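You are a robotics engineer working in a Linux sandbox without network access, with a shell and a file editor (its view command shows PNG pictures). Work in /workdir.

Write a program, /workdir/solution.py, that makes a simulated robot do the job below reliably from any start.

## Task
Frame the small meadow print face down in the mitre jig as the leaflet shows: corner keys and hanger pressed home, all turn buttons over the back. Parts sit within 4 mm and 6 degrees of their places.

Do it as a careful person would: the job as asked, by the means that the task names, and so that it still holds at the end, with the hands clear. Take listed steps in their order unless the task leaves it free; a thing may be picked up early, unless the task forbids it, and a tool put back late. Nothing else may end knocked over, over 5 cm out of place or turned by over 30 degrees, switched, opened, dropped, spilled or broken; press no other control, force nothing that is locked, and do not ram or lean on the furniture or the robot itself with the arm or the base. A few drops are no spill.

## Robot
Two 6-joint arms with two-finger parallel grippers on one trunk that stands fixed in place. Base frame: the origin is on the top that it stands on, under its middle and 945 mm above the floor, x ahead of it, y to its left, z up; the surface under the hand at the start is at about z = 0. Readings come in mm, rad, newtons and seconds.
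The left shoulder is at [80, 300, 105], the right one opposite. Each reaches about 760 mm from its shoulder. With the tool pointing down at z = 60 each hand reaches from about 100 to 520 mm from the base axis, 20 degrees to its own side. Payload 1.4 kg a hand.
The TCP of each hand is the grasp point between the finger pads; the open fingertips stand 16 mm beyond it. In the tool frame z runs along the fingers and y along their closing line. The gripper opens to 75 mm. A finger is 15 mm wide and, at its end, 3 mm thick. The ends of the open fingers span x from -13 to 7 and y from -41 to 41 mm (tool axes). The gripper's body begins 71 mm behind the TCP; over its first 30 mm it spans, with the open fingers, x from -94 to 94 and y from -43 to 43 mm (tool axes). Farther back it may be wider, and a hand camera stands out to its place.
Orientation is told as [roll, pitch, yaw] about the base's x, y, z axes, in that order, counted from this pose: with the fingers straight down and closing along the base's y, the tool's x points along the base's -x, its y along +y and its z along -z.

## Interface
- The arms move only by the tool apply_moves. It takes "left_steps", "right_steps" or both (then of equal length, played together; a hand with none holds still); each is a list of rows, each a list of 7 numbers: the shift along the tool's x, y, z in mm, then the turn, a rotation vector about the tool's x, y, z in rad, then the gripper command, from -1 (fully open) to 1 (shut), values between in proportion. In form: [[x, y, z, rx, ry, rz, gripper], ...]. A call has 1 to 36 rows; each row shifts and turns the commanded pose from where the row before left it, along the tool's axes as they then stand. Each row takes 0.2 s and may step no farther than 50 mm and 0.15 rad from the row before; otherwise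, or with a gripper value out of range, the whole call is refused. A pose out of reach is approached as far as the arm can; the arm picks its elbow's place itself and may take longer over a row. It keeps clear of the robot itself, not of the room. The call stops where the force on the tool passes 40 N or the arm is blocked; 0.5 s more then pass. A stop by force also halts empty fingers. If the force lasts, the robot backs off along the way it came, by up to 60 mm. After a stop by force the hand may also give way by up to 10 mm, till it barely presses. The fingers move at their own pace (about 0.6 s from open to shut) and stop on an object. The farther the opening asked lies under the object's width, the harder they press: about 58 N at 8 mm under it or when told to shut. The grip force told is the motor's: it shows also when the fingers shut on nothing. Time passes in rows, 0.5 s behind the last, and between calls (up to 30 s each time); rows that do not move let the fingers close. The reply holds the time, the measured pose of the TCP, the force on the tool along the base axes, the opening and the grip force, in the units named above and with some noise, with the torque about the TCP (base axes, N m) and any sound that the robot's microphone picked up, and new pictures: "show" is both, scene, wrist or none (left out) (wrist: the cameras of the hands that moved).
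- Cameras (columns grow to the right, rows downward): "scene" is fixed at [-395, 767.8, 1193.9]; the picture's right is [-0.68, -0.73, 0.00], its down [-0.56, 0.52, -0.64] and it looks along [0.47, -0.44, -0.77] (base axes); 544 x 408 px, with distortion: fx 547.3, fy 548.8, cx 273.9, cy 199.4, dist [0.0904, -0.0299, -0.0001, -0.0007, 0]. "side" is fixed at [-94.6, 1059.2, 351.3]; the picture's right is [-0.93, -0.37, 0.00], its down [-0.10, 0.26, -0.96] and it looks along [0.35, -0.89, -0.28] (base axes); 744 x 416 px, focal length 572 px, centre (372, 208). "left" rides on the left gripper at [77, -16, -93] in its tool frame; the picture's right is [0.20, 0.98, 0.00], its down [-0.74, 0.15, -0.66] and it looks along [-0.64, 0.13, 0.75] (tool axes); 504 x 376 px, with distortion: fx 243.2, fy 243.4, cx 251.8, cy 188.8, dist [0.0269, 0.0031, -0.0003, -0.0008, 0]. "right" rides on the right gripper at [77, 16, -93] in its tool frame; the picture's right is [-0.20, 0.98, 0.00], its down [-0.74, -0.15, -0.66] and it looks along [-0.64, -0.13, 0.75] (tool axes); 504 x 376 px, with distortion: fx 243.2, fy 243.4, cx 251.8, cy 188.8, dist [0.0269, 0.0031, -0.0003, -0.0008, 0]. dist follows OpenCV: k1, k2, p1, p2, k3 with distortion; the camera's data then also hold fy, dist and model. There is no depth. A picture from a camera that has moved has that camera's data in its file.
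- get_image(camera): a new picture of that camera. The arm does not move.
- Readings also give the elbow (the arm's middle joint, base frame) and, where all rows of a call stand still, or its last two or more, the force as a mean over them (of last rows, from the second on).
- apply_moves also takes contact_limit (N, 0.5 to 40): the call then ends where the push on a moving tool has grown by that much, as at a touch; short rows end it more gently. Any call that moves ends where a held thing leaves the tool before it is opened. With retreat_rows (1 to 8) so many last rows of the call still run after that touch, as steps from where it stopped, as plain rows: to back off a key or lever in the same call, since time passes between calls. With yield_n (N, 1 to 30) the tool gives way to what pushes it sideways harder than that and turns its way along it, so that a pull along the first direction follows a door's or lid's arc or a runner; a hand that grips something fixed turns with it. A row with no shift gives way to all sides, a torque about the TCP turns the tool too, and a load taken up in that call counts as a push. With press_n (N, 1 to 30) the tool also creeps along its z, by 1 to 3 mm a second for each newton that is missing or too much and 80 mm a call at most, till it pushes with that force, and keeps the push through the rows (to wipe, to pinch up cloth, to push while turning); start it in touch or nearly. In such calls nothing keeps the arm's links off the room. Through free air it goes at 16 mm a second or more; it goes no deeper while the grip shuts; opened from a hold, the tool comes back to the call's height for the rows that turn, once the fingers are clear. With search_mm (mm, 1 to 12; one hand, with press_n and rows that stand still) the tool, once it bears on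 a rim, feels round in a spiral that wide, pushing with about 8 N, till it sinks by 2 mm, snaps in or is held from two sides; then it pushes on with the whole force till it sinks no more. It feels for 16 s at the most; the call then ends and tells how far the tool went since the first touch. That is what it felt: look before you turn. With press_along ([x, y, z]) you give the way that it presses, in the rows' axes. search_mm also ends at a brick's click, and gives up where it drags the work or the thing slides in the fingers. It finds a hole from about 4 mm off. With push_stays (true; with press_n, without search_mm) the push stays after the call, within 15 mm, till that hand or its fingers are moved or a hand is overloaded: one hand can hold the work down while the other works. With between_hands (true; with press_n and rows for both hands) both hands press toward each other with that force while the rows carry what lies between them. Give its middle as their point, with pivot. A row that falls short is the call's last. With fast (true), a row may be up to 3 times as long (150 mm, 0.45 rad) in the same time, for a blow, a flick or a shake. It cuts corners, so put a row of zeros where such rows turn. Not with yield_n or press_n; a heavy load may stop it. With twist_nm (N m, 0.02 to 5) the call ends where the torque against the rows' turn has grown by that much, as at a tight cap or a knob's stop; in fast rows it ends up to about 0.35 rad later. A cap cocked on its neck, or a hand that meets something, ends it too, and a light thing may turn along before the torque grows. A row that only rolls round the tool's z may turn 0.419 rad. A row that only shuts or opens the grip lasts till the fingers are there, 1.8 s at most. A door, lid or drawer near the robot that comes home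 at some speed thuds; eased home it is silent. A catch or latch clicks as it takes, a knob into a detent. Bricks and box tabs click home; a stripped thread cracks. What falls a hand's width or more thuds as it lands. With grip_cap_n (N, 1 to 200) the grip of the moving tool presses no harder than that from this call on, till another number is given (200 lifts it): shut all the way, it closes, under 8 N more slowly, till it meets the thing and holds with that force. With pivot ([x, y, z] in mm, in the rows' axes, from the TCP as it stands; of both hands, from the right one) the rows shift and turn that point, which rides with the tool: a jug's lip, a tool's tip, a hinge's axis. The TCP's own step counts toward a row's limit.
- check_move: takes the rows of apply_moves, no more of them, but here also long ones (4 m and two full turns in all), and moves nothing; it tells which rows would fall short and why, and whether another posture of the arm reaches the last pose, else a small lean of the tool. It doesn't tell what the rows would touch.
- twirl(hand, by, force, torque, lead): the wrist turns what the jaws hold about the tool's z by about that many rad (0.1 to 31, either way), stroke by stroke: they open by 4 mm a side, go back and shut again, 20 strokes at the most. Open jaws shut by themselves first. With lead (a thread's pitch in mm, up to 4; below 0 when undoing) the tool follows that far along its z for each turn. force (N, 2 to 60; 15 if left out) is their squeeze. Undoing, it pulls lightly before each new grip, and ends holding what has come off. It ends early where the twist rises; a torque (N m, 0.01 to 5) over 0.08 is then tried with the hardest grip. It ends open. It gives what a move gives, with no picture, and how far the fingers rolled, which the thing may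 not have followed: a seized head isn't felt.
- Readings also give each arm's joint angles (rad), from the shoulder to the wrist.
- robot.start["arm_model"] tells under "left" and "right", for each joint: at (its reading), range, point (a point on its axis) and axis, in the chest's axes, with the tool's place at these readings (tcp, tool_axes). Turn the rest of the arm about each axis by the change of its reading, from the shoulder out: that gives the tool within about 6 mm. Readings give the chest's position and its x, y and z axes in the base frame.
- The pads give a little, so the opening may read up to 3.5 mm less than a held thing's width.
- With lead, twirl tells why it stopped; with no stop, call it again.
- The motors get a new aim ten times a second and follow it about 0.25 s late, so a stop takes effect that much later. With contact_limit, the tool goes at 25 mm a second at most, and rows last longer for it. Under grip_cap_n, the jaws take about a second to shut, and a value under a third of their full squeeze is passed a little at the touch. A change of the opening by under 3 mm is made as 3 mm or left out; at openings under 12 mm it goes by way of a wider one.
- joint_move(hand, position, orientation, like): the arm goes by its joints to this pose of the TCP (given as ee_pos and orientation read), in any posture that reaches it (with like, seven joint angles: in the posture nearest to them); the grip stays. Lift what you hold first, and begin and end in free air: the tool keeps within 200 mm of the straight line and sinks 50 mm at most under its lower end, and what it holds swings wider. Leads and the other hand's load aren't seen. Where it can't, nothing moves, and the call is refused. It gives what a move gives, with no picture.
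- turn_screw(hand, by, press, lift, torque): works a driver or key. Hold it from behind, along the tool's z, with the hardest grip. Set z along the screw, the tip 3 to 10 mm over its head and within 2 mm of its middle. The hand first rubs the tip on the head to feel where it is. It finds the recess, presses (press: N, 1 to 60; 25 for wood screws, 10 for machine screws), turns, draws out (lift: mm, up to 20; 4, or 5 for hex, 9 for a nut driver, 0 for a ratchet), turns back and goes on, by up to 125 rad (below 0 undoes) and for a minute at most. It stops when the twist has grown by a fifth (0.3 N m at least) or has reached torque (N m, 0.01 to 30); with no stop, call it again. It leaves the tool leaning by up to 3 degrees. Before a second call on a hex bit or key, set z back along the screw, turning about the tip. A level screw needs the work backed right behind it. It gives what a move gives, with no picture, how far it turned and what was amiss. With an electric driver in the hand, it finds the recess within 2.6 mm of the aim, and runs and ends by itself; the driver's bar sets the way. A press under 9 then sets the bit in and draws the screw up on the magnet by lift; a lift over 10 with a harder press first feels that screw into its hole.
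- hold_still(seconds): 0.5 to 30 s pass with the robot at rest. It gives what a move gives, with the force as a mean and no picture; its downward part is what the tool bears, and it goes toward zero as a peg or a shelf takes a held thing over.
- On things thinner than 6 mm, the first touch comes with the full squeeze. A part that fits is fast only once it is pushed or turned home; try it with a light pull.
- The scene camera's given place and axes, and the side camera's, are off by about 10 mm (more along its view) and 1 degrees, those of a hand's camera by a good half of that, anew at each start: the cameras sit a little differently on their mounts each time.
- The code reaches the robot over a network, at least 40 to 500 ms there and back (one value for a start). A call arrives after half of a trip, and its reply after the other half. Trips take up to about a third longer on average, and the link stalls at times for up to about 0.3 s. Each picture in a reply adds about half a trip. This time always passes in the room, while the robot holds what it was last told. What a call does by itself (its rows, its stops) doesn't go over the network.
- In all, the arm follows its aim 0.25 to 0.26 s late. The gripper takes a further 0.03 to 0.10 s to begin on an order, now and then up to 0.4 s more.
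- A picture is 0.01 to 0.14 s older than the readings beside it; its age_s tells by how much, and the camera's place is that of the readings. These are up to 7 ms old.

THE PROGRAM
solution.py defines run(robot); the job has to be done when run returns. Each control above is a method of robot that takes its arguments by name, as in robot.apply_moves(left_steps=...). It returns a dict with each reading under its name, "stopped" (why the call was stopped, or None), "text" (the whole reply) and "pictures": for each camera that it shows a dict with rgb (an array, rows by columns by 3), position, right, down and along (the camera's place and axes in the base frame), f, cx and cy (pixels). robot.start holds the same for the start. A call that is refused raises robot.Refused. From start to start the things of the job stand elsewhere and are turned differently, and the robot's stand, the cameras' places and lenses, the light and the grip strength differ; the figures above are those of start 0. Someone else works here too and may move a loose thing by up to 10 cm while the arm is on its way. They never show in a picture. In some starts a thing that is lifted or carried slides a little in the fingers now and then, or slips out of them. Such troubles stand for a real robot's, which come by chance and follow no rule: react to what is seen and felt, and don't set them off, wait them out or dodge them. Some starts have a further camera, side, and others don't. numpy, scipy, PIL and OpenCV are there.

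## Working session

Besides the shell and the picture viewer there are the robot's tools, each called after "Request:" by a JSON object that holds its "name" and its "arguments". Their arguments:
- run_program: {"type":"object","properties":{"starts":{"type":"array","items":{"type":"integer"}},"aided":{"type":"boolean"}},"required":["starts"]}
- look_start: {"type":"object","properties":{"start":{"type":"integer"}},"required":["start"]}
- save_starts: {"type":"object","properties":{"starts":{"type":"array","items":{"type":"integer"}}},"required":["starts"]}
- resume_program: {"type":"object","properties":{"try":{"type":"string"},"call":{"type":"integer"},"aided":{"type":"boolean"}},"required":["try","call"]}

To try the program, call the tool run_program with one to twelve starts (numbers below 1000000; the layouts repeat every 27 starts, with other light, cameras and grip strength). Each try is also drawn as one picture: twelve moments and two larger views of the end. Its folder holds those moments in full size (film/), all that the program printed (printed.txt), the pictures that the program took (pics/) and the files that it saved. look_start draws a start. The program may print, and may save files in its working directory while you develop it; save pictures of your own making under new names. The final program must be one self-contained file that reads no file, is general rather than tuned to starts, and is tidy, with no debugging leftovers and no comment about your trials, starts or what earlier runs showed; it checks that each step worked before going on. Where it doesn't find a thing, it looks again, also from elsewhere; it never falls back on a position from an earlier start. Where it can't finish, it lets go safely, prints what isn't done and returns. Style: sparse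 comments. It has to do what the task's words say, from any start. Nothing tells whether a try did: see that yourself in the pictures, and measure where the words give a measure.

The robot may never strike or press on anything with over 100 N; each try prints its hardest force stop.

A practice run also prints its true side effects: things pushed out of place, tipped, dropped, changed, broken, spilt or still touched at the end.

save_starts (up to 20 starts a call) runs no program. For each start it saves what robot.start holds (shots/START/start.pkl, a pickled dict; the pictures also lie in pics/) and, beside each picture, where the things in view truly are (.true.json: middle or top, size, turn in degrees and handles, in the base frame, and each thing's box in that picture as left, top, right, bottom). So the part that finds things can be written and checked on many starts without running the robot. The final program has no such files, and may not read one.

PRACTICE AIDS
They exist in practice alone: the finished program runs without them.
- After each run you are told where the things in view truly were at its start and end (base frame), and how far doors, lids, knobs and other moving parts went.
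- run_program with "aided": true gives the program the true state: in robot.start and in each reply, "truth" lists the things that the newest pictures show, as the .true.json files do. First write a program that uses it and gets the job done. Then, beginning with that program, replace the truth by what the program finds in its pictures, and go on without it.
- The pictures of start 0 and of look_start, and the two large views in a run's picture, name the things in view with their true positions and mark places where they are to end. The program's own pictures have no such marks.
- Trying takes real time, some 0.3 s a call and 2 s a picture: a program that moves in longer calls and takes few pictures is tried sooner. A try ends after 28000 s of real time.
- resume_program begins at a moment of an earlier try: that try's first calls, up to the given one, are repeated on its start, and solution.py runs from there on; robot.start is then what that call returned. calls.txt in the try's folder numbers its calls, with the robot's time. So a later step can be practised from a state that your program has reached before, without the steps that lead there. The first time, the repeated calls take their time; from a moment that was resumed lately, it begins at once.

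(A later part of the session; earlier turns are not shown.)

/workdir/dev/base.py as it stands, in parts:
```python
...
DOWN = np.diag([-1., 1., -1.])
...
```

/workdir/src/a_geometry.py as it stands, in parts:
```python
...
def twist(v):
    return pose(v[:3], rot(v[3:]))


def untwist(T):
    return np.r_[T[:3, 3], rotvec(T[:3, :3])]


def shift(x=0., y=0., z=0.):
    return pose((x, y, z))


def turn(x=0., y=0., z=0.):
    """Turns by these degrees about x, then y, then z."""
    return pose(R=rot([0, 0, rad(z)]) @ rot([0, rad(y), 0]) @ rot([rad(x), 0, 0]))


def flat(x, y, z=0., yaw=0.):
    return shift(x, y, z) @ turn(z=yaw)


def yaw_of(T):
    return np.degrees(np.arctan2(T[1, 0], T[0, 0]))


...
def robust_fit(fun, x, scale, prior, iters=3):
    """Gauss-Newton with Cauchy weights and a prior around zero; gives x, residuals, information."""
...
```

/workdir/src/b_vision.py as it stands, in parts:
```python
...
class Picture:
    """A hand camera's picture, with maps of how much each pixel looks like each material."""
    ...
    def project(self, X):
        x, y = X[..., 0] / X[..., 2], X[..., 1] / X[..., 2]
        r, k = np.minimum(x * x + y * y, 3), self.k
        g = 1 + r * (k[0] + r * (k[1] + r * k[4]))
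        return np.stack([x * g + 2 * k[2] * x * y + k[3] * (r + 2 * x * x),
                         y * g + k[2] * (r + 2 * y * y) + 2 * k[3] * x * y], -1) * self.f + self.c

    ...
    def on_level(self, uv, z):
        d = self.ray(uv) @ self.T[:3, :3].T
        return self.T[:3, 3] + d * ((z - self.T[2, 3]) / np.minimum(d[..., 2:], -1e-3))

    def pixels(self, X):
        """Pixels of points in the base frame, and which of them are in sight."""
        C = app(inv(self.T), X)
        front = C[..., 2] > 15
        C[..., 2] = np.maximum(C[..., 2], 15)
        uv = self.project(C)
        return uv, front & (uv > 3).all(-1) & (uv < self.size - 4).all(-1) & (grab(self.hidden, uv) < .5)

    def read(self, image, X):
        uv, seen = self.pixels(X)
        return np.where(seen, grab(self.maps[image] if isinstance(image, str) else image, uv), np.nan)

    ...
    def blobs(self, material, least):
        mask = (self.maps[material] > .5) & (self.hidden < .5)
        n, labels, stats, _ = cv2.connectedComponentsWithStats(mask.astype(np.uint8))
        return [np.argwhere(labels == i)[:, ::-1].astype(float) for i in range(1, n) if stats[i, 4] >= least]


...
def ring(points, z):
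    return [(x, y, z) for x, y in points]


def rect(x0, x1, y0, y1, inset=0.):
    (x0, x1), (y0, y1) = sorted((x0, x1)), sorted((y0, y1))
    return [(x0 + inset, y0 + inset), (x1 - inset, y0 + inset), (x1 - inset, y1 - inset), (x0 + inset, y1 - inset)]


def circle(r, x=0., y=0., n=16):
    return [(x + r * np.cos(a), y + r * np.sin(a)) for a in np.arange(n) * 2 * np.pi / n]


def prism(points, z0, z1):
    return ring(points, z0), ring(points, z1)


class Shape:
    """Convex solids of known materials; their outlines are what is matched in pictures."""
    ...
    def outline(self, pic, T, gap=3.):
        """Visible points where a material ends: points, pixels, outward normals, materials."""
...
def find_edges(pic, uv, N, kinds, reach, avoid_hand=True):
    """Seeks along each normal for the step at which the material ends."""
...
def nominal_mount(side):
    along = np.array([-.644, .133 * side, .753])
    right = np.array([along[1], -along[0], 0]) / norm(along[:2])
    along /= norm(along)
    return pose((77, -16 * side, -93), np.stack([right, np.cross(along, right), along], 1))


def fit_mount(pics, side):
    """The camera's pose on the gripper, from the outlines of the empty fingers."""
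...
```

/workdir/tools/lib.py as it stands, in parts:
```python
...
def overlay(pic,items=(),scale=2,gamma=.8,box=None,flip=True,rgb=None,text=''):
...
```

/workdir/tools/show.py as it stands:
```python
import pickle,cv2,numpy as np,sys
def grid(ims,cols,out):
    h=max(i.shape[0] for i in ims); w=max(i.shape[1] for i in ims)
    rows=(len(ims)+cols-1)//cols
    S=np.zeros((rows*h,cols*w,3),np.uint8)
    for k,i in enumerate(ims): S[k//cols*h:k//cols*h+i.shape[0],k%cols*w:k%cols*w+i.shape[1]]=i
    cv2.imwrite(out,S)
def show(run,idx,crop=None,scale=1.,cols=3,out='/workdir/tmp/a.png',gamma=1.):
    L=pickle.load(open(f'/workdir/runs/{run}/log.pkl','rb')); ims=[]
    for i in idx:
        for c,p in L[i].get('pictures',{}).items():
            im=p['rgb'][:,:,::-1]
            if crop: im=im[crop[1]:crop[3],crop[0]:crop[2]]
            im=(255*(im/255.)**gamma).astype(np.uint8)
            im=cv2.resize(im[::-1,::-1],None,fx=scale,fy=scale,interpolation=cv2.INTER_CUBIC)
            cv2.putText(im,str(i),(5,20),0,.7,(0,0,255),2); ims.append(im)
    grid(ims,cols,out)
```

View /workdir/tmp/a.png

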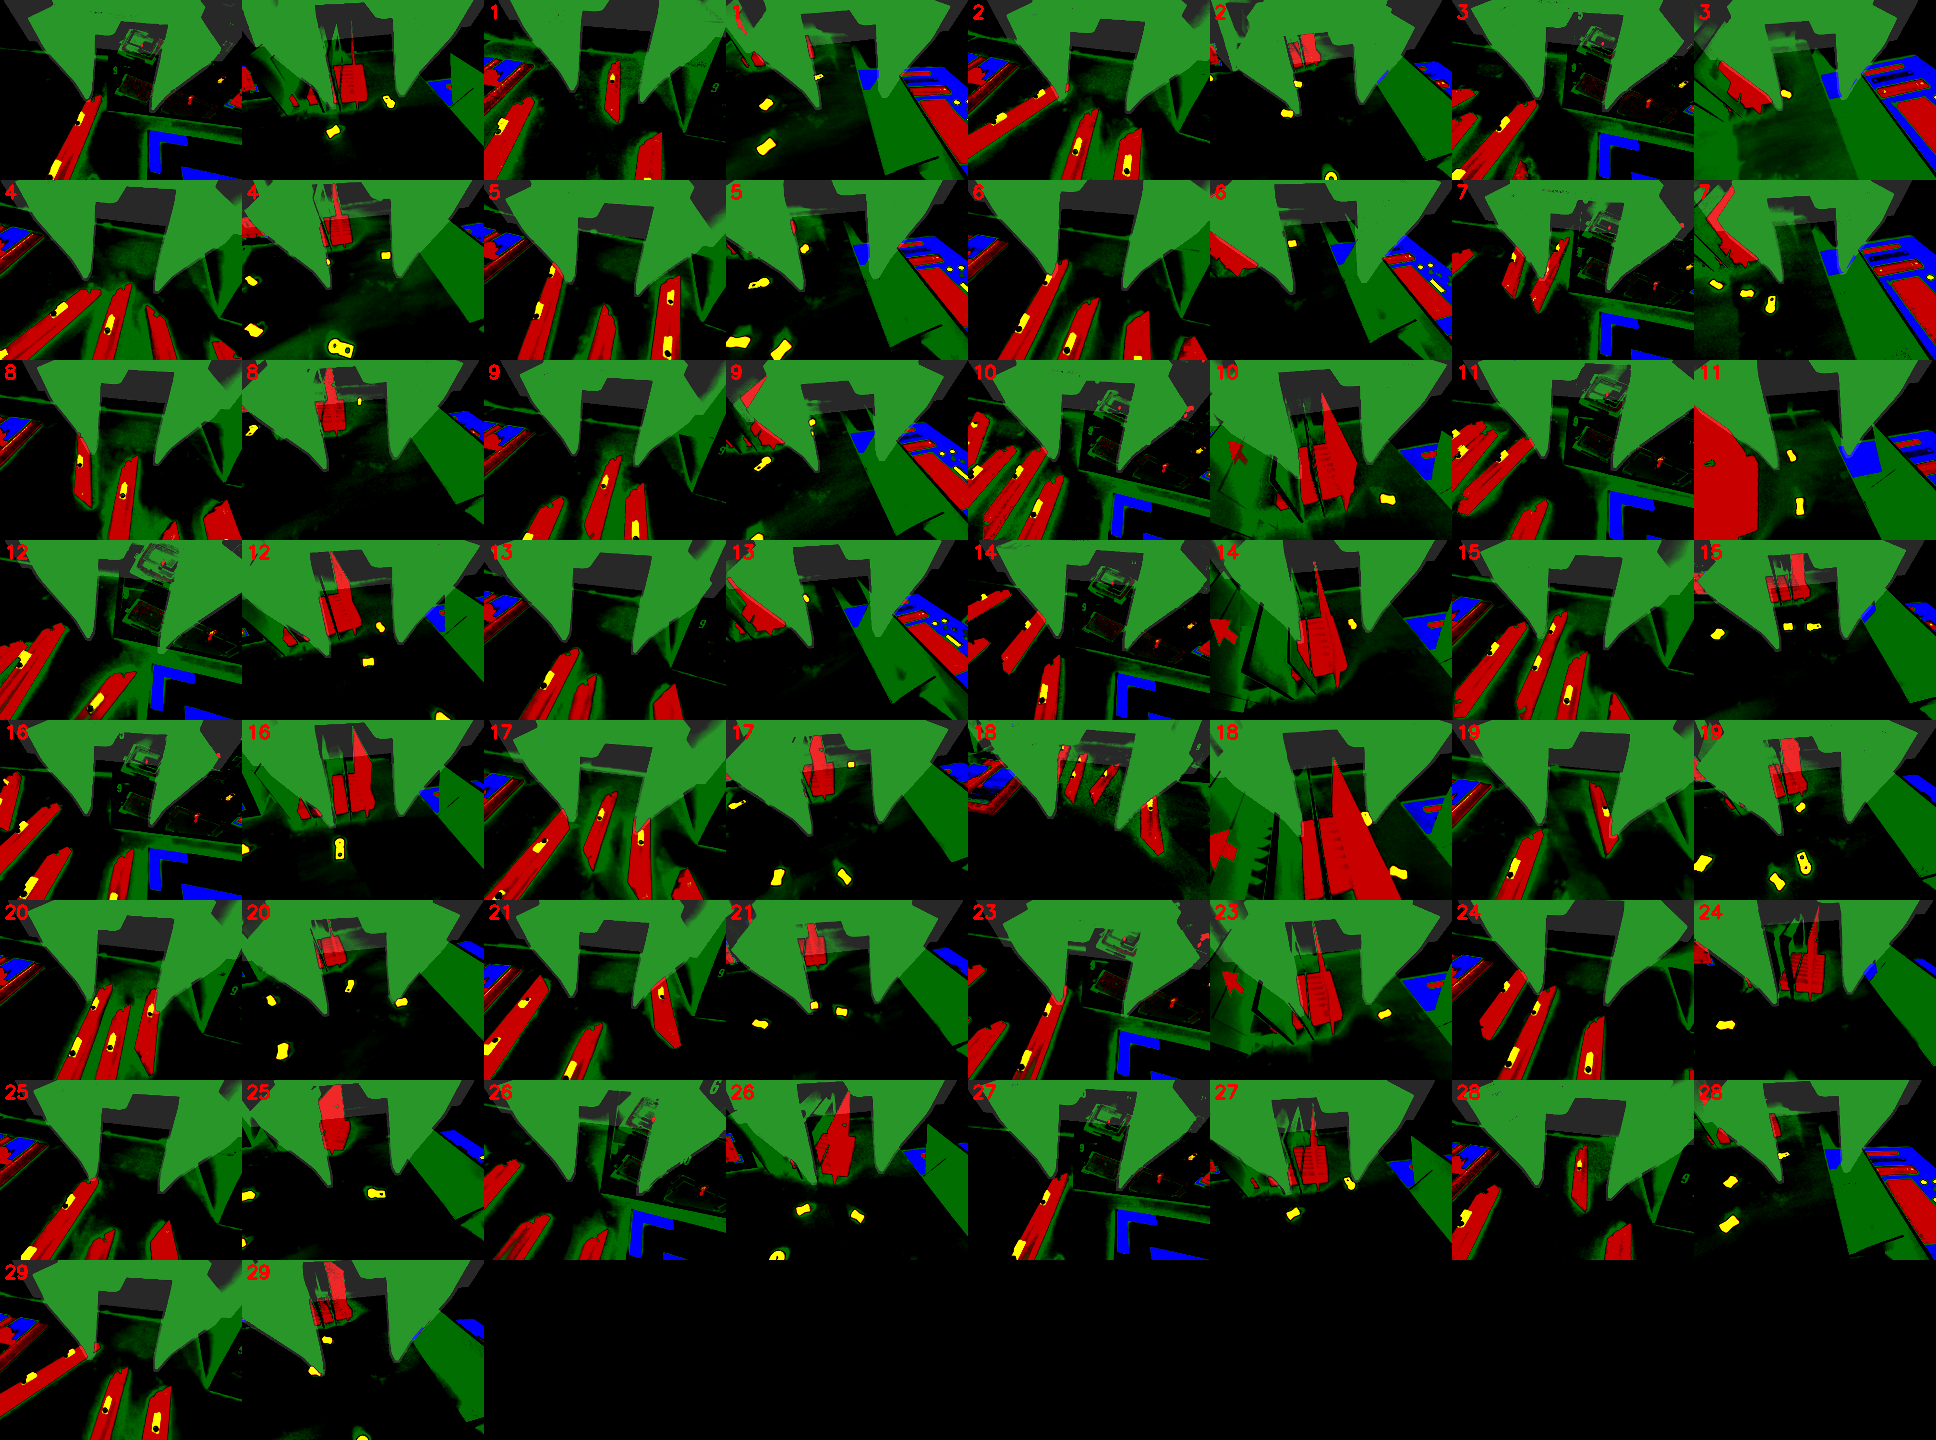

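```bash
cd /workdir && cat > src/c_kinematics.py <<'E'
# ---------------------------------------------------------------- kinematics

UPPER, FORE, BEND = 264., np.hypot(245, 60), np.arctan2(60, 245)
WRIST_TO_TCP = np.array([44., 0., 166.3])
LOW = np.array([-2.4, -1.45, .5, -1.5, -1.5, -2.03])
HIGH = np.array([2.4, 2., 2.95, 1.5, 1.5, 2.03])


def joints_for(side, T):
    """Joint angles of an ideal arm at a tool pose; None beyond its reach."""
    R = T[:3, :3]
    w = T[:3, 3] - R @ WRIST_TO_TCP - [60, 300 * side, 105]
    azimuth = np.arctan2(w[1], w[0])
    R = rot([0, 0, -azimuth]) @ R
    swing, pitch = np.arcsin(np.clip(R[1, 2], -1, 1)), np.arctan2(R[0, 2], -R[2, 2])
    M = (rot([0, -pitch, 0]) @ rot([swing, 0, 0]) @ DOWN).T @ R
    r, h = np.hypot(w[0], w[1]) - 20 - 74 * np.sin(pitch), w[2] + 74 * np.cos(pitch)
    c = (UPPER ** 2 + r * r + h * h - FORE ** 2) / (2 * UPPER * np.hypot(r, h))
    if abs(c) > 1:
        return None
    shoulder = np.arctan2(r, h) - np.arccos(c)
    elbow = np.arctan2(r - UPPER * np.sin(shoulder), h - UPPER * np.cos(shoulder)) + BEND - shoulder
    return np.array([azimuth, shoulder, elbow, np.pi - pitch - shoulder - elbow, swing, np.arctan2(M[1, 0], M[0, 0])])


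def chain(side, q):
    """Tool pose of an ideal arm, and a point on and the direction of each joint's axis."""
    Z = rot([0, 0, q[0]])
    foot, f = np.array([60., 300 * side, 105]), q[1] + q[2] - BEND
    shoulder = foot + Z[:, 0] * 20
    elbow = shoulder + UPPER * (Z[:, 0] * np.sin(q[1]) + UP * np.cos(q[1]))
    wrist = elbow + FORE * (Z[:, 0] * np.sin(f) + UP * np.cos(f))
    B = Z @ rot([0, q[1] + q[2] + q[3] - np.pi, 0])
    centre = wrist - 74 * B[:, 2]
    R = B @ rot([q[4], 0, 0]) @ DOWN @ rot([0, 0, q[5]])
    return (pose(centre + R @ WRIST_TO_TCP, R), np.array([foot, shoulder, elbow, wrist, centre, centre]),
            np.array([UP, Z[:, 1], Z[:, 1], Z[:, 1], B[:, 0], R[:, 2]]))


def gravity(side, q):
    T, P, A = chain(side, q)
    places = np.array([P[0], (P[1] + P[2]) / 2, (P[2] + P[3]) / 2, P[3] + .74 * (P[4] - P[3]) + 30 * A[4], P[4],
                       app(T, (-35, 0, -90))])
    weights = np.triu(np.tile([0, .0144, .0096, .0046, .0039, .0059], (6, 1)))
    lever = weights @ places - weights.sum(1)[:, None] * P
    return lever[:, 0] * A[:, 1] - lever[:, 1] * A[:, 0]


def margin(q):
    return -1. if q is None else min((q - LOW).min(), (HIGH - q).min())


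class Calibration:
    """How the true tool pose follows from the motors: offsets, sag, play, and the arm's and tool's seats."""
    MEAN = np.r_[np.zeros(6), rad([0, .04, .03, .4, .5, 0]), rad([-.14, -.04, -.02, -.03, -.05, -.05]), np.zeros(12)]
    SPREAD = np.r_[[.05] * 6, rad([.01, .04, .06, .25, .3, .3]), [rad(.04)] * 6,
                   2.5, 2.5, 2.5, .01, .01, 1e-5, .4, .25, .5, .002, .003, .002]

    def __init__(self, side, x=np.zeros(30)):
        self.side, self.x = side, x
        v = self.MEAN + x * self.SPREAD
        self.offset, self.sag, self.play = v[:6], v[6:12], v[12:18]
        foot = shift(60, 300 * side, 105)
        self.base, self.tool = foot @ twist(v[18:24]) @ inv(foot), twist(v[24:])

    def pose(self, q, way=0., load=None):
        load = gravity(self.side, q) if load is None else load
        return self.base @ chain(self.side, q + self.offset + self.sag * load + self.play * way)[0] @ self.tool

    def joints(self, T, way=0.):
        q = joints_for(self.side, inv(self.base) @ T @ inv(self.tool))
        if q is not None:
            q = q - self.offset - self.play * way
            return q - self.sag * gravity(self.side, q)


def fit_calibration(views, jig):
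    """Both arms' calibrations and the jig's pose; a view is (side, joints, way, mount, jig in camera)."""
    loads = [gravity(side, q) for side, q, *_ in views]

    def unpack(x):
        return {1: Calibration(1, x[3:33]), -1: Calibration(-1, x[33:])}, jig @ flat(x[0] * 40, x[1] * 40, 0, x[2] * 4)

    def errors(x):
        arms, J = unpack(x)
        out = []
        for (side, q, way, mount, seen), load in zip(views, loads):
            E = inv(J) @ arms[side].pose(q, way, load) @ mount @ seen
            out += [E[:3, 3] / .3, (E - E.T)[[2, 0, 1], [1, 2, 0]] / rad(.16)]
        return np.concatenate(out)

    x, r, _ = robust_fit(errors, np.zeros(63), 4., np.ones(63), 6)
    return *unpack(x), np.median(abs(r)) * .3


E
cat > src/d_models.py <<'E'
# ---------------------------------------------------------------- the kit

JIG_LEVEL = 12.
PLATE_TOP = 5.1


def jig_shape():
    """Origin on the jig's floor, x along its arrow."""
    plate = (-58.6, 58.6, -84.05, 84.05)
    shape = Shape().add('blue', *prism(rect(*plate), 0, 1.6), ring(rect(*plate, 3.3), PLATE_TOP))
    for a, b in itertools.product((1, -1), repeat=2):
        for r in (a * 89.5, a * 103.5, b * 70, b * 129), (a * 44.5, a * 89.5, b * 115, b * 129):
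            shape.add('blue', *prism(rect(*r), 0, 6.8), ring(rect(*r, 3.2), 10))
    for part in [(29.1, 0), (-3.4, 29.3), (-3.4, -29.3)], rect(-29.05, -3.4, -9.85, 9.85):
        shape.add('yellow', *prism(part, PLATE_TOP, PLATE_TOP + .1))
    return shape


JIG = jig_shape()


E
cat > tmp/t2.py <<'E'
exec(open('/workdir/tools/lib.py').read())
def qof(r,c): return joints_for(1 if c=='left' else -1,pose(r[c+'_ee_pos'],Rotation.from_euler('xyz',r[c+'_orientation']).as_matrix()@DOWN))
P,V=pickle.load(open('/workdir/tmp/jigcal.pkl','rb')); out={}
for run,J in (('006_start4',(283,-91)),('006_start3',(306,105)),('006_start31',(283,-91))):
    L=pickle.load(open(f'/workdir/runs/{run}/log.pkl','rb')); views=[]; mounts={}
    for c,sd in (('left',1),('right',-1)):
        vs=[v for v in V if v[0]==run and v[2]==c and v[4]>200 and v[5]<.14]
        m,sh=fit_mount([Picture(L[v[1]]['pictures'][c],nominal_mount(sd),75.2) for v in vs[::3]],sd); mounts[sd]=m
        print(run,c,untwist(inv(nominal_mount(sd))@m)*[1,1,1,57.3,57.3,57.3],sh)
        for v in vs:
            r=L[v[1]]; q=qof(r,c); pic=Picture(r['pictures'][c],m,75.2); f=Fit([pic],JIG,v[3],[5,5,5,3,3,3],(3,2))
            views.append((sd,q,np.clip((q-qof(L[v[1]-1],c))/.002,-1,1),m,f.T))
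    t=time.time(); arms,Jg,e=fit_calibration(views,flat(*J,12)); print(Jg[:3,3],yaw_of(Jg),e,time.time()-t)
    for sd,a in arms.items(): print('  off',np.degrees(a.offset),'sag',np.degrees(a.sag),'play',np.degrees(a.play),'\n  base',(a.x*a.SPREAD)[18:24]*[1,1,1,57,57,57],'tool',untwist(a.tool)*[1,1,1,57,57,57])
    out[run]=({k:a.x for k,a in arms.items()},Jg,mounts,views)
    for n in (6,8,12):
        sub=[v for sd in (1,-1) for v in [u for u in views if u[0]==sd][::30//n][:n]]
        arms,Jg,e=fit_calibration(sub,flat(*J,12)); E=np.array([untwist(inv(Jg)@arms[s].pose(q,w)@m@T) for s,q,w,m,T in views]); print('   n',n,'pred',E.std(0)*[1,1,1,57,57,57])
pickle.dump(out,open('/workdir/tmp/cal.pkl','wb'))
E
time python tmp/t2.py
```

```text
006_start4 left [ 0.17  1.11  3.34  0.21 -0.21 -0.72] 0.9047619047619048
006_start4 right [ 2.31 -1.77  2.39  0.31 -0.14 -0.26] 0.9573045267489712
[282.5  -91.87  12.  ] -0.9640421709797887 0.17638797989300267 2.051380157470703
  off [-0.81 -0.16  0.71  1.95 -1.39 -2.94] sag [ 0.    0.03  0.01  0.27  0.58 -0.02] play [-0.15 -0.04 -0.02 -0.03 -0.04 -0.05] 
  base [-0.19  2.31 -3.5   0.32 -0.81 -0.  ] tool [-0.16  0.17  0.35 -0.    0.01 -0.03]
  off [-1.36 -0.01  0.22  4.78  1.3  -3.04] sag [ 0.    0.02  0.01  0.62  0.76 -0.22] play [-0.13 -0.04  0.   -0.06 -0.05 -0.05] 
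  base [ 0.2  -2.31 -5.87 -0.3  -0.61 -0.  ] tool [-0.03 -0.12  0.74  0.09  0.09  0.01]
   n 6 pred [0.44 0.49 0.34 0.12 0.11 0.07]
   n 8 pred [0.41 0.36 0.36 0.09 0.09 0.07]
   n 12 pred [0.32 0.4  0.31 0.08 0.09 0.07]
006_start3 left [-1.96  1.27 -1.94  0.44  0.02 -0.08] 0.9606481481481481
006_start3 right [ -2.31   0.1  -11.39  -0.06  -0.35   0.15] 0.9013888888888889
[305.59 104.61  12.  ] -2.7081299866810515 0.14004791653458443 1.8682441711425781
  off [-2.6  -0.77 -0.3  -3.52  0.05  0.4 ] sag [ 0.    0.03  0.02  0.47  0.51 -0.08] play [-0.15 -0.   -0.02 -0.02 -0.07 -0.04] 
  base [-0.56  0.99 -1.16  0.29  0.14 -0.  ] tool [-0.15  0.19  0.67  0.04  0.16 -0.03]
  off [-3.77  0.07  0.29  3.22  3.31 -0.75] sag [ 0.    0.05  0.01  0.2   0.65 -0.07] play [-0.15 -0.06 -0.02 -0.02 -0.03 -0.04] 
  base [ 0.57 -0.99 -3.85 -0.54 -0.87 -0.  ] tool [-0.15 -0.17  0.96  0.16 -0.03  0.03]
   n 6 pred [0.38 0.48 0.38 0.1  0.12 0.06]
   n 8 pred [0.35 0.34 0.25 0.09 0.08 0.05]
   n 12 pred [0.35 0.32 0.23 0.07 0.08 0.06]
006_start31 left [-2.22 -3.79 -1.91  0.78 -0.23 -0.23] 0.8695987654320988
006_start31 right [ 2.16  5.43  5.14  0.    0.28 -0.63] 0.9574074074074074
[282.57 -91.8   12.  ] -0.969567571099897 0.16786316442414329 2.0014073848724365
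  off [-0.8  -0.22  0.75  1.9  -1.39 -2.86] sag [ 0.    0.03  0.02  0.22  0.56 -0.03] play [-0.13 -0.04 -0.03 -0.03 -0.04 -0.07] 
  base [-0.19  2.31 -3.37  0.32 -0.8  -0.  ] tool [-0.16  0.15  0.39  0.02  0.09 -0.03]
  off [-1.37 -0.07  0.19  4.82  1.33 -3.07] sag [ 0.    0.02  0.01  0.59  0.55 -0.15] play [-0.15 -0.04  0.01 -0.05 -0.04 -0.04] 
  base [ 0.2  -2.3  -6.   -0.36 -0.57 -0.  ] tool [ 0.07 -0.07  0.97  0.07  0.06  0.01]
   n 6 pred [0.49 0.52 0.27 0.09 0.12 0.05]
   n 8 pred [0.47 0.36 0.3  0.08 0.08 0.05]
   n 12 pred [0.44 0.39 0.3  0.07 0.09 0.06]
real	0m24.982s
user	0m25.581s
sys	0m0.530s
```

```bash
cd /workdir && cat >> tools/lib.py <<'E'
def qof(r,c): return joints_for(1 if c=='left' else -1,pose(r[c+'_ee_pos'],Rotation.from_euler('xyz',r[c+'_orientation']).as_matrix()@DOWN))
def oldpics(run,cal='006_start4'):
    xs,Jg,mounts,_=pickle.load(open('/workdir/tmp/cal.pkl','rb'))[cal]; L=pickle.load(open(f'/workdir/runs/{run}/log.pkl','rb')); out={}
    for i,r in enumerate(L):
        for c,d in r.get('pictures',{}).items():
            sd=1 if c=='left' else -1; q=qof(r,c)
            out[i]=Picture(d,mounts[sd],r[c+'_opening'],Calibration(sd,xs[sd]).pose(q,np.clip((q-qof(L[i-1],c))/.002,-1,1))@mounts[sd])
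    return out,Jg
def rectify(pic,T,x0,x1,y0,y1,res,gamma=.7,ticks=5):
    X,Y=np.meshgrid(np.arange(x0,x1,res),np.arange(y1,y0,-res)); uv=pic.pixels(app(T,np.stack([X,Y,0*X],-1)))[0].astype(np.float32)
    im=cv2.remap(pic.im,uv[...,0],uv[...,1],cv2.INTER_CUBIC); im=(255*(np.clip(im[:,:,::-1],0,255)/255)**gamma).astype(np.uint8)
    if ticks:
        for x in np.arange(np.ceil(x0/ticks)*ticks,x1,ticks):
            for y in np.arange(np.ceil(y0/ticks)*ticks,y1,ticks): cv2.circle(im,(int((x-x0)/res+.5),int((y1-y)/res+.5)),2 if x==0 or y==0 else 1,(0,255,0),-1)
    return im
def shapefit(make,P,names,views,reaches=(4,3,2,2),slack=(3,3,3,2,2,2),sig=2.):
    """views: [pics,T]; make(P) must keep its edges in order."""
    P=np.array(P,float); sig=np.ones(len(P))*sig
    for reach in reaches:
        S=make(P); dE=[(make(P+e*.01).edges-S.edges)/.01 for e in np.eye(len(P))]; A=np.diag(1/sig**2); B=np.zeros(len(P)); al=[]
        for v in views:
            v[1]=Fit(v[0],S,v[1],slack,(reach,reach)).T; T=v[1]; Js=[];Jp=[];R=[]
            for pic in v[0]:
                C=inv(pic.T)@T; X,uv,N,k=S.outline(pic,C,2.)
                if not len(X): continue
                ok,at=find_edges(pic,uv,N,k,reach); X,N,at=X[ok],N[ok],at[ok]
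                a=S.edges[:,0]; d=S.edges[:,1]-a; t=np.clip(((X[:,None]-a)*d).sum(2)/(d*d).sum(1),0,1); i=norm(a+t[...,None]*d-X[:,None],axis=2).argmin(1); t=t[np.arange(len(i)),i][:,None]
                f=lambda C,X:((pic.project(app(C,X))-at)*N).sum(1); r=f(C,X); R.append(r)
                Jp.append(np.stack([(f(C@twist(e*1e-4),X)-r)/1e-4 for e in np.eye(6)],1)); Js.append(np.stack([(f(C,X+.01*(D[i,0]*(1-t)+D[i,1]*t))-r)/.01 for D in dE],1))
            if not R: continue
            r=np.concatenate(R); w=np.sqrt(1/(1+(r/(reach/4))**2))[:,None]; Jp=np.vstack(Jp)*w; Js=np.vstack(Js)*w; s=np.r_[slack[:3],rad(slack[3:])]+1e-6
            Hp=Jp.T@Jp+np.diag(1/s**2); K=Js.T@Jp@np.linalg.inv(Hp); A+=Js.T@Js-K@Jp.T@Js; B+=Js.T@(r*w[:,0])-K@Jp.T@(r*w[:,0]); al.append(r)
        P=P-np.linalg.solve(A,B); al=np.concatenate(al)
    print(len(al),'med',np.median(abs(al)).round(3),dict(zip(names.split(),P.round(2).tolist())),'sd',np.sqrt(np.diag(np.linalg.inv(A))).round(2))
    return P
E
cat > tmp/t3.py <<'E'
exec(open('/workdir/tools/lib.py').read())
pics,J=oldpics('005_start4')
def mould(P,L=89):
    top,lip,h,hl,dl=P; L=L+dl; s=Shape()
    s.add('wood',*prism([(-L,-15),(L,-15),(L-top,top-15),(top-L,top-15)],0,h))
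    s.add('wood',*prism([(top-L,top-15),(L-top,top-15),(L-lip,lip-15),(lip-L,lip-15)],0,hl))
    return s
T=flat(359,297,-4,0); ps=[pics[i] for i in range(2,12)]
f=Fit(ps,mould([24,30,22,8,0]),T,[9,9,9,2,2,5],(20,12,6,3)); print(f.T[:3,3],yaw_of(f.T),f.share)
V=[[[p],f.T] for p in ps]
P=shapefit(mould,[24,30,22,8,0],'top lip h hl dl',V,slack=(1,1,1,.2,.2,.3),sig=[2,2,.01,2,.01])
for v in V: print(untwist(v[1])*[1,1,1,57,57,57])
grid([overlay(v[0][0],[(mould(P),v[1])],3.5,.6,(app(v[1],(-45,0,15)),90),text=i) for i,v in enumerate(V) if i in(0,2,3,5,7,9)],3,'/workdir/tmp/a.png')
pickle.dump([v[1] for v in V],open('/workdir/tmp/V.pkl','wb'))
E
time python tmp/t3.py
```

```text
Traceback (most recent call last):
  File "/workdir/tmp/t3.py", line 8, in <module>
    T=flat(359,297,-4,0); ps=[pics[i] for i in range(2,12)]
                              ~~~~^^^
KeyError: 10

real	0m1.664s
user	0m1.133s
sys	0m0.347s
```

View /workdir/tmp/a.png

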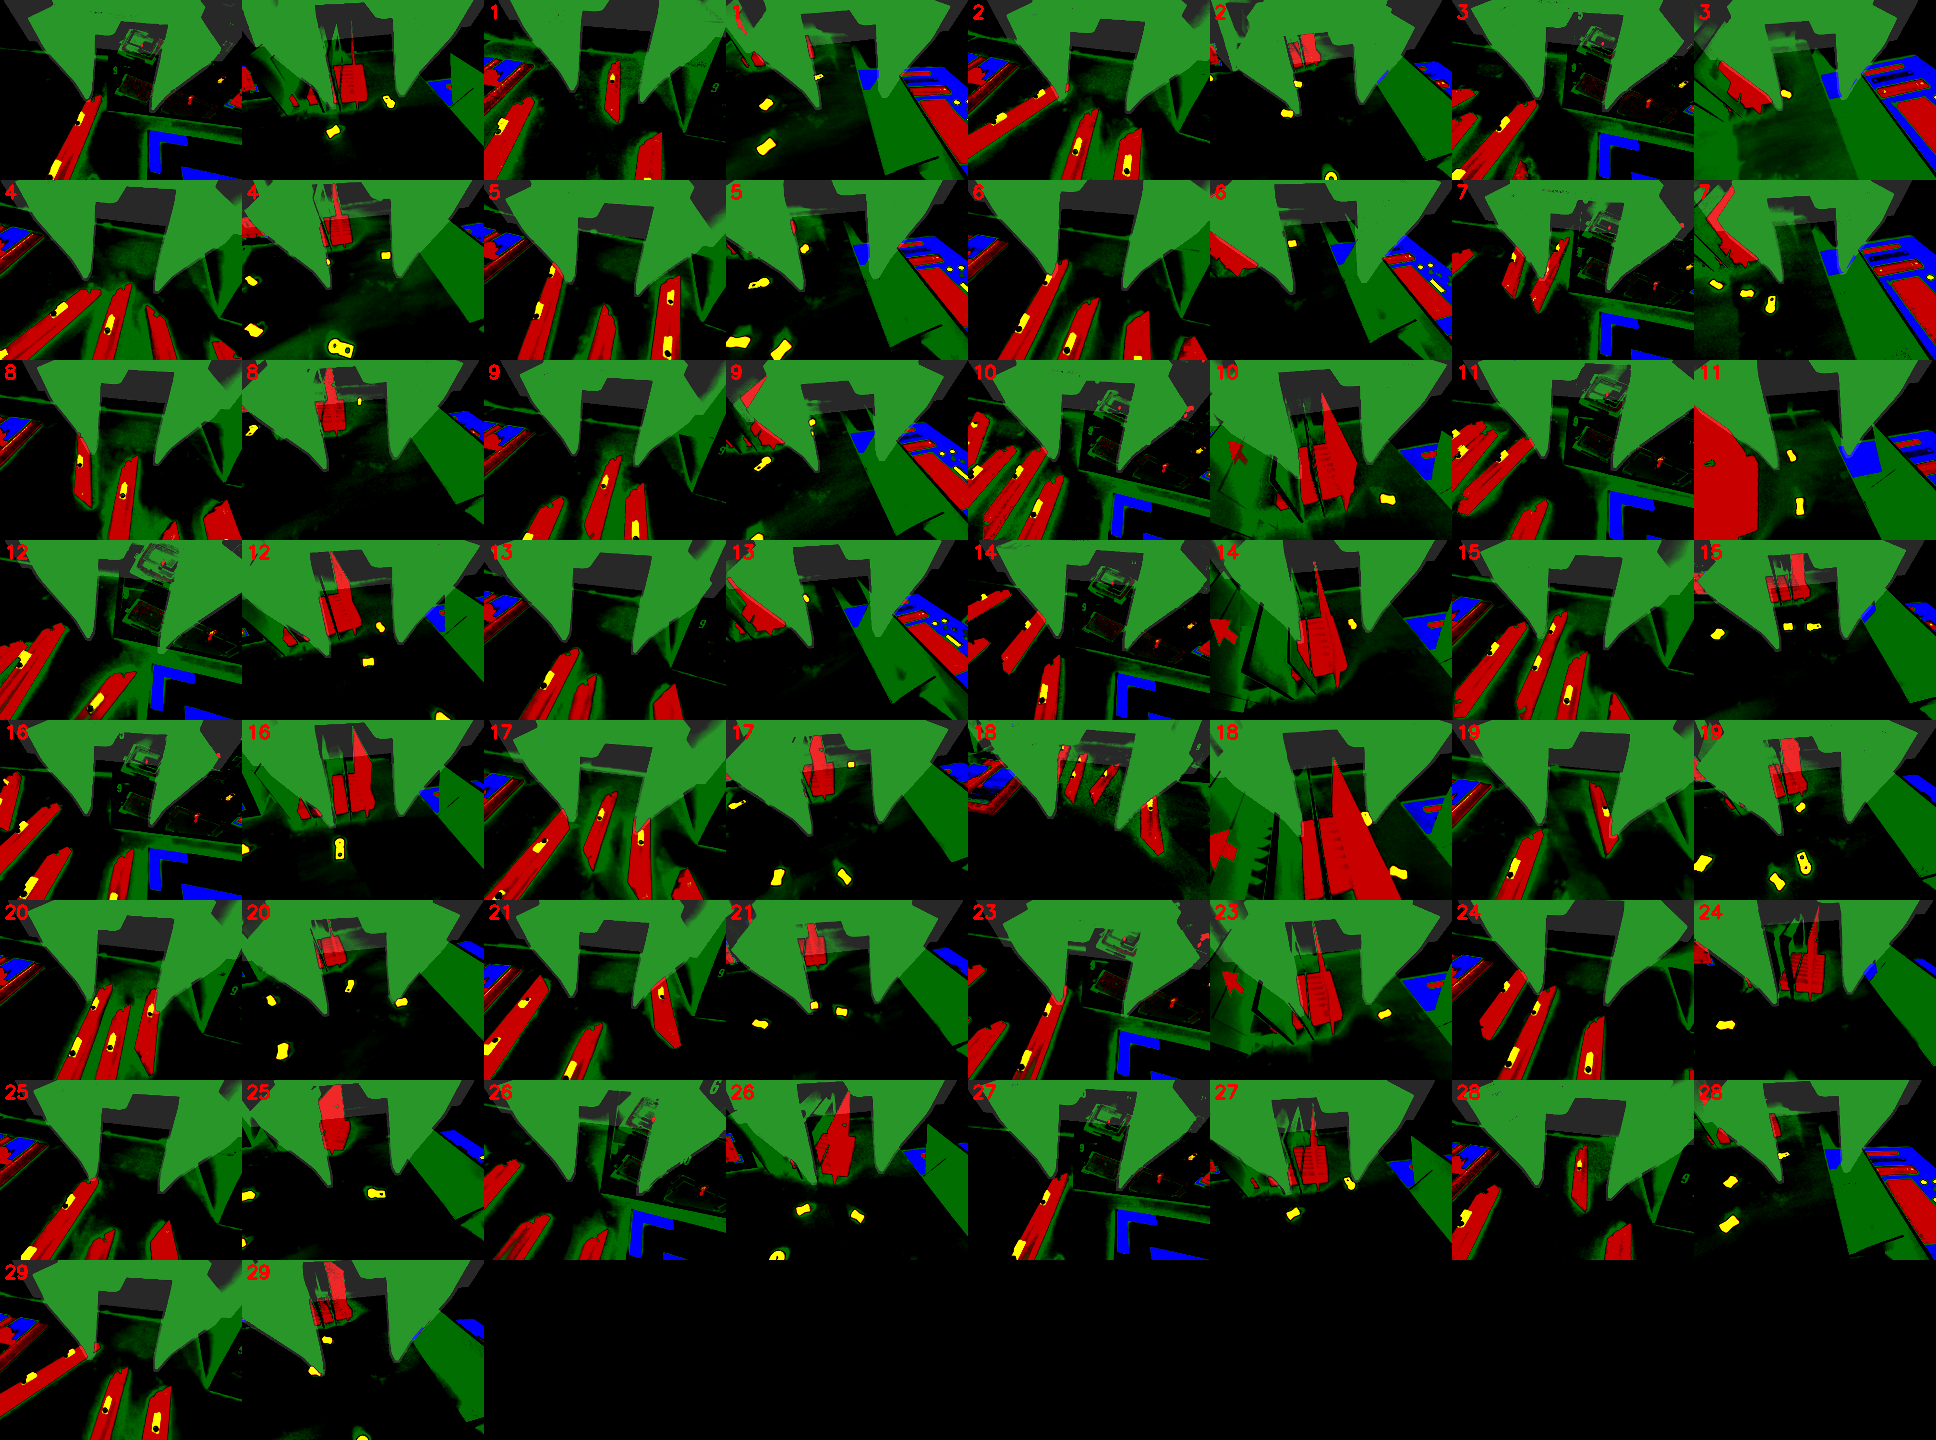

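```bash
cd /workdir && rm tmp/a.png && sed -i 's/ps=\[pics\[i\] for i in range(2,12)\]/ps=[pics[i] for i in range(2,12) if i in pics]/; s/if i in(0,2,3,5,7,9)/if i in(0,2,3,5,7,8)/' tmp/t3.py && time python tmp/t3.py
```

```text
[348.3  289.72   0.  ] -1.2358079279131529 0.6540110226576853
1645 med 0.086 {'top': 24.05, 'lip': 30.03, 'h': 22.0, 'hl': 7.95, 'dl': -0.0} sd [0.07 0.07 0.01 0.44 0.01]
[348.56 291.28   0.43   0.15   0.01  -1.11]
[348.62 290.36  -0.29   0.22   0.09  -1.24]
[347.44 289.65   0.23   0.08  -0.01  -1.34]
[348.82 289.7    0.58   0.13   0.02  -1.41]
[349.56 286.63  -6.23  -0.14   0.23  -1.37]
[348.57 289.76   0.16   0.11   0.04  -1.2 ]
[348.35 289.63  -0.01   0.19   0.04  -1.19]
[348.02 289.55  -0.27   0.15   0.08  -1.31]
[348.64 289.01  -0.55   0.15   0.09  -1.43]
real	0m2.381s
user	0m2.188s
sys	0m0.374s
```

View /workdir/tmp/a.png

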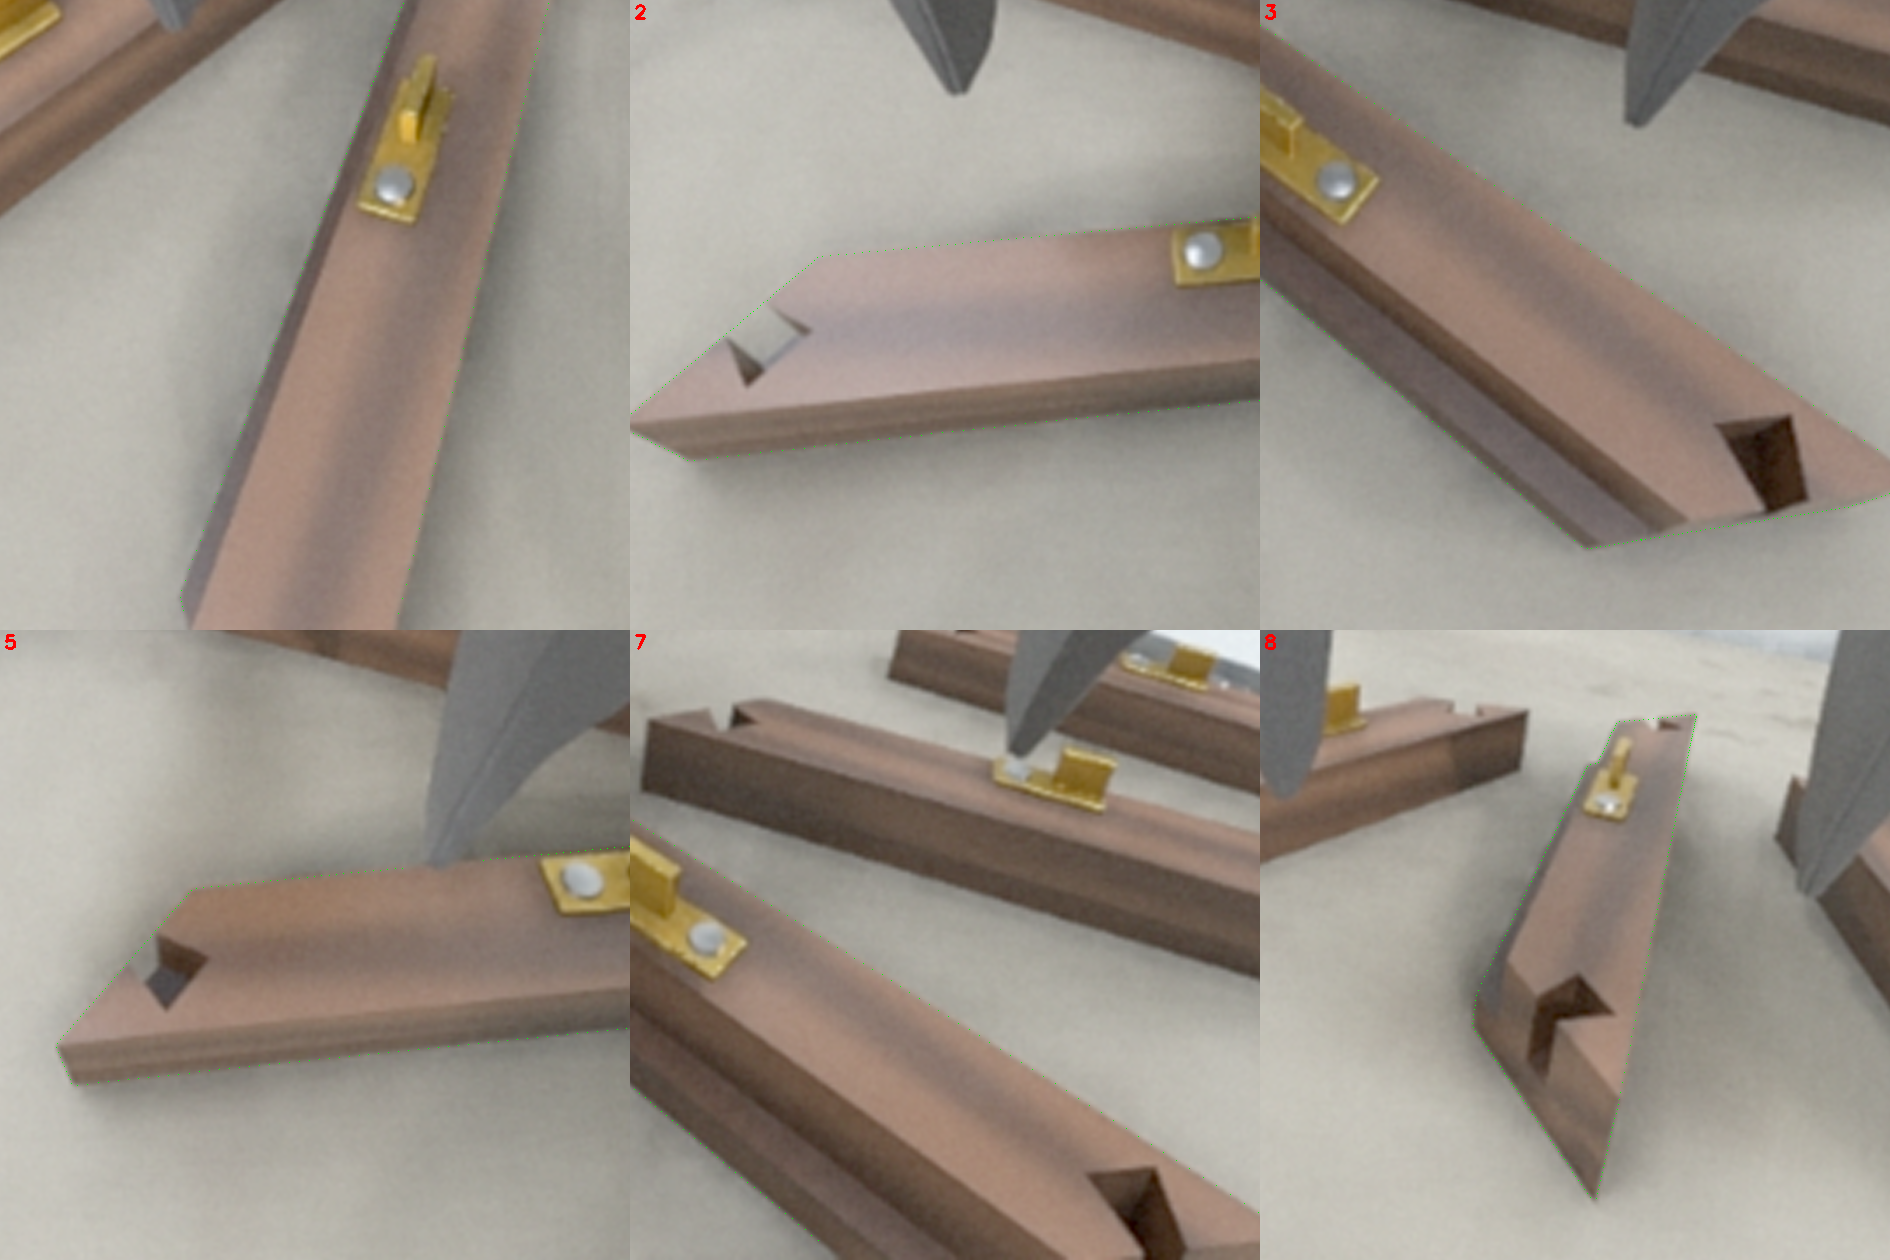

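```bash
cd /workdir && rm tmp/a.png; cat > tmp/t4.py <<'E'
exec(open('/workdir/tools/lib.py').read())
pics,J=oldpics('005_start4'); V=pickle.load(open('/workdir/tmp/V.pkl','rb')); ps=[pics[i] for i in range(2,12) if i in pics]
ims=[]
for i in (2,3,5): ims.append(rectify(ps[i],V[i]@flat(-89,-15,22,45)@shift(18,0,0),-15,15,-18,8,.065,ticks=2))
ims.append(rectify(ps[8],V[8]@flat(-89,-15,22,45)@turn(x=90)@shift(18,0,0),-15,15,-24,2,.065,ticks=2))
for i in (0,3): ims.append(rectify(ps[i],V[i]@shift(0,0,24),-8,22,-11,15,.065,ticks=2))
for i in (7,3): ims.append(rectify(ps[i],V[i]@shift(0,3.5,22)@turn(x=90),-8,22,-8,18,.065,ticks=2))
for i,z in((19,16),(20,16),(16,9),(17,9)):
    p=pics[i]; b=min(p.blobs('yellow',60),key=lambda b:norm(b.mean(0)-[252,100])); c=p.on_level(b.mean(0),z*.7); print(i,c,p.T[:3,3])
    ims.append(rectify(p,flat(c[0],c[1],z),-22.5,22.5,-19.5,19.5,.0975,ticks=2))
grid(ims,4,'/workdir/tmp/a.png')
E
python tmp/t4.py
```

```text
19 [ 262.5  -287.76   11.2 ] [ 276.19 -284.61  202.76]
20 [ 260.99 -289.55   11.2 ] [ 184.91 -284.27  119.32]
16 [ 102.55 -480.67    6.3 ] [ 118.54 -451.74  175.59]
17 [ 105.21 -475.76    6.3 ] [ 121.73 -383.06  118.07]
```

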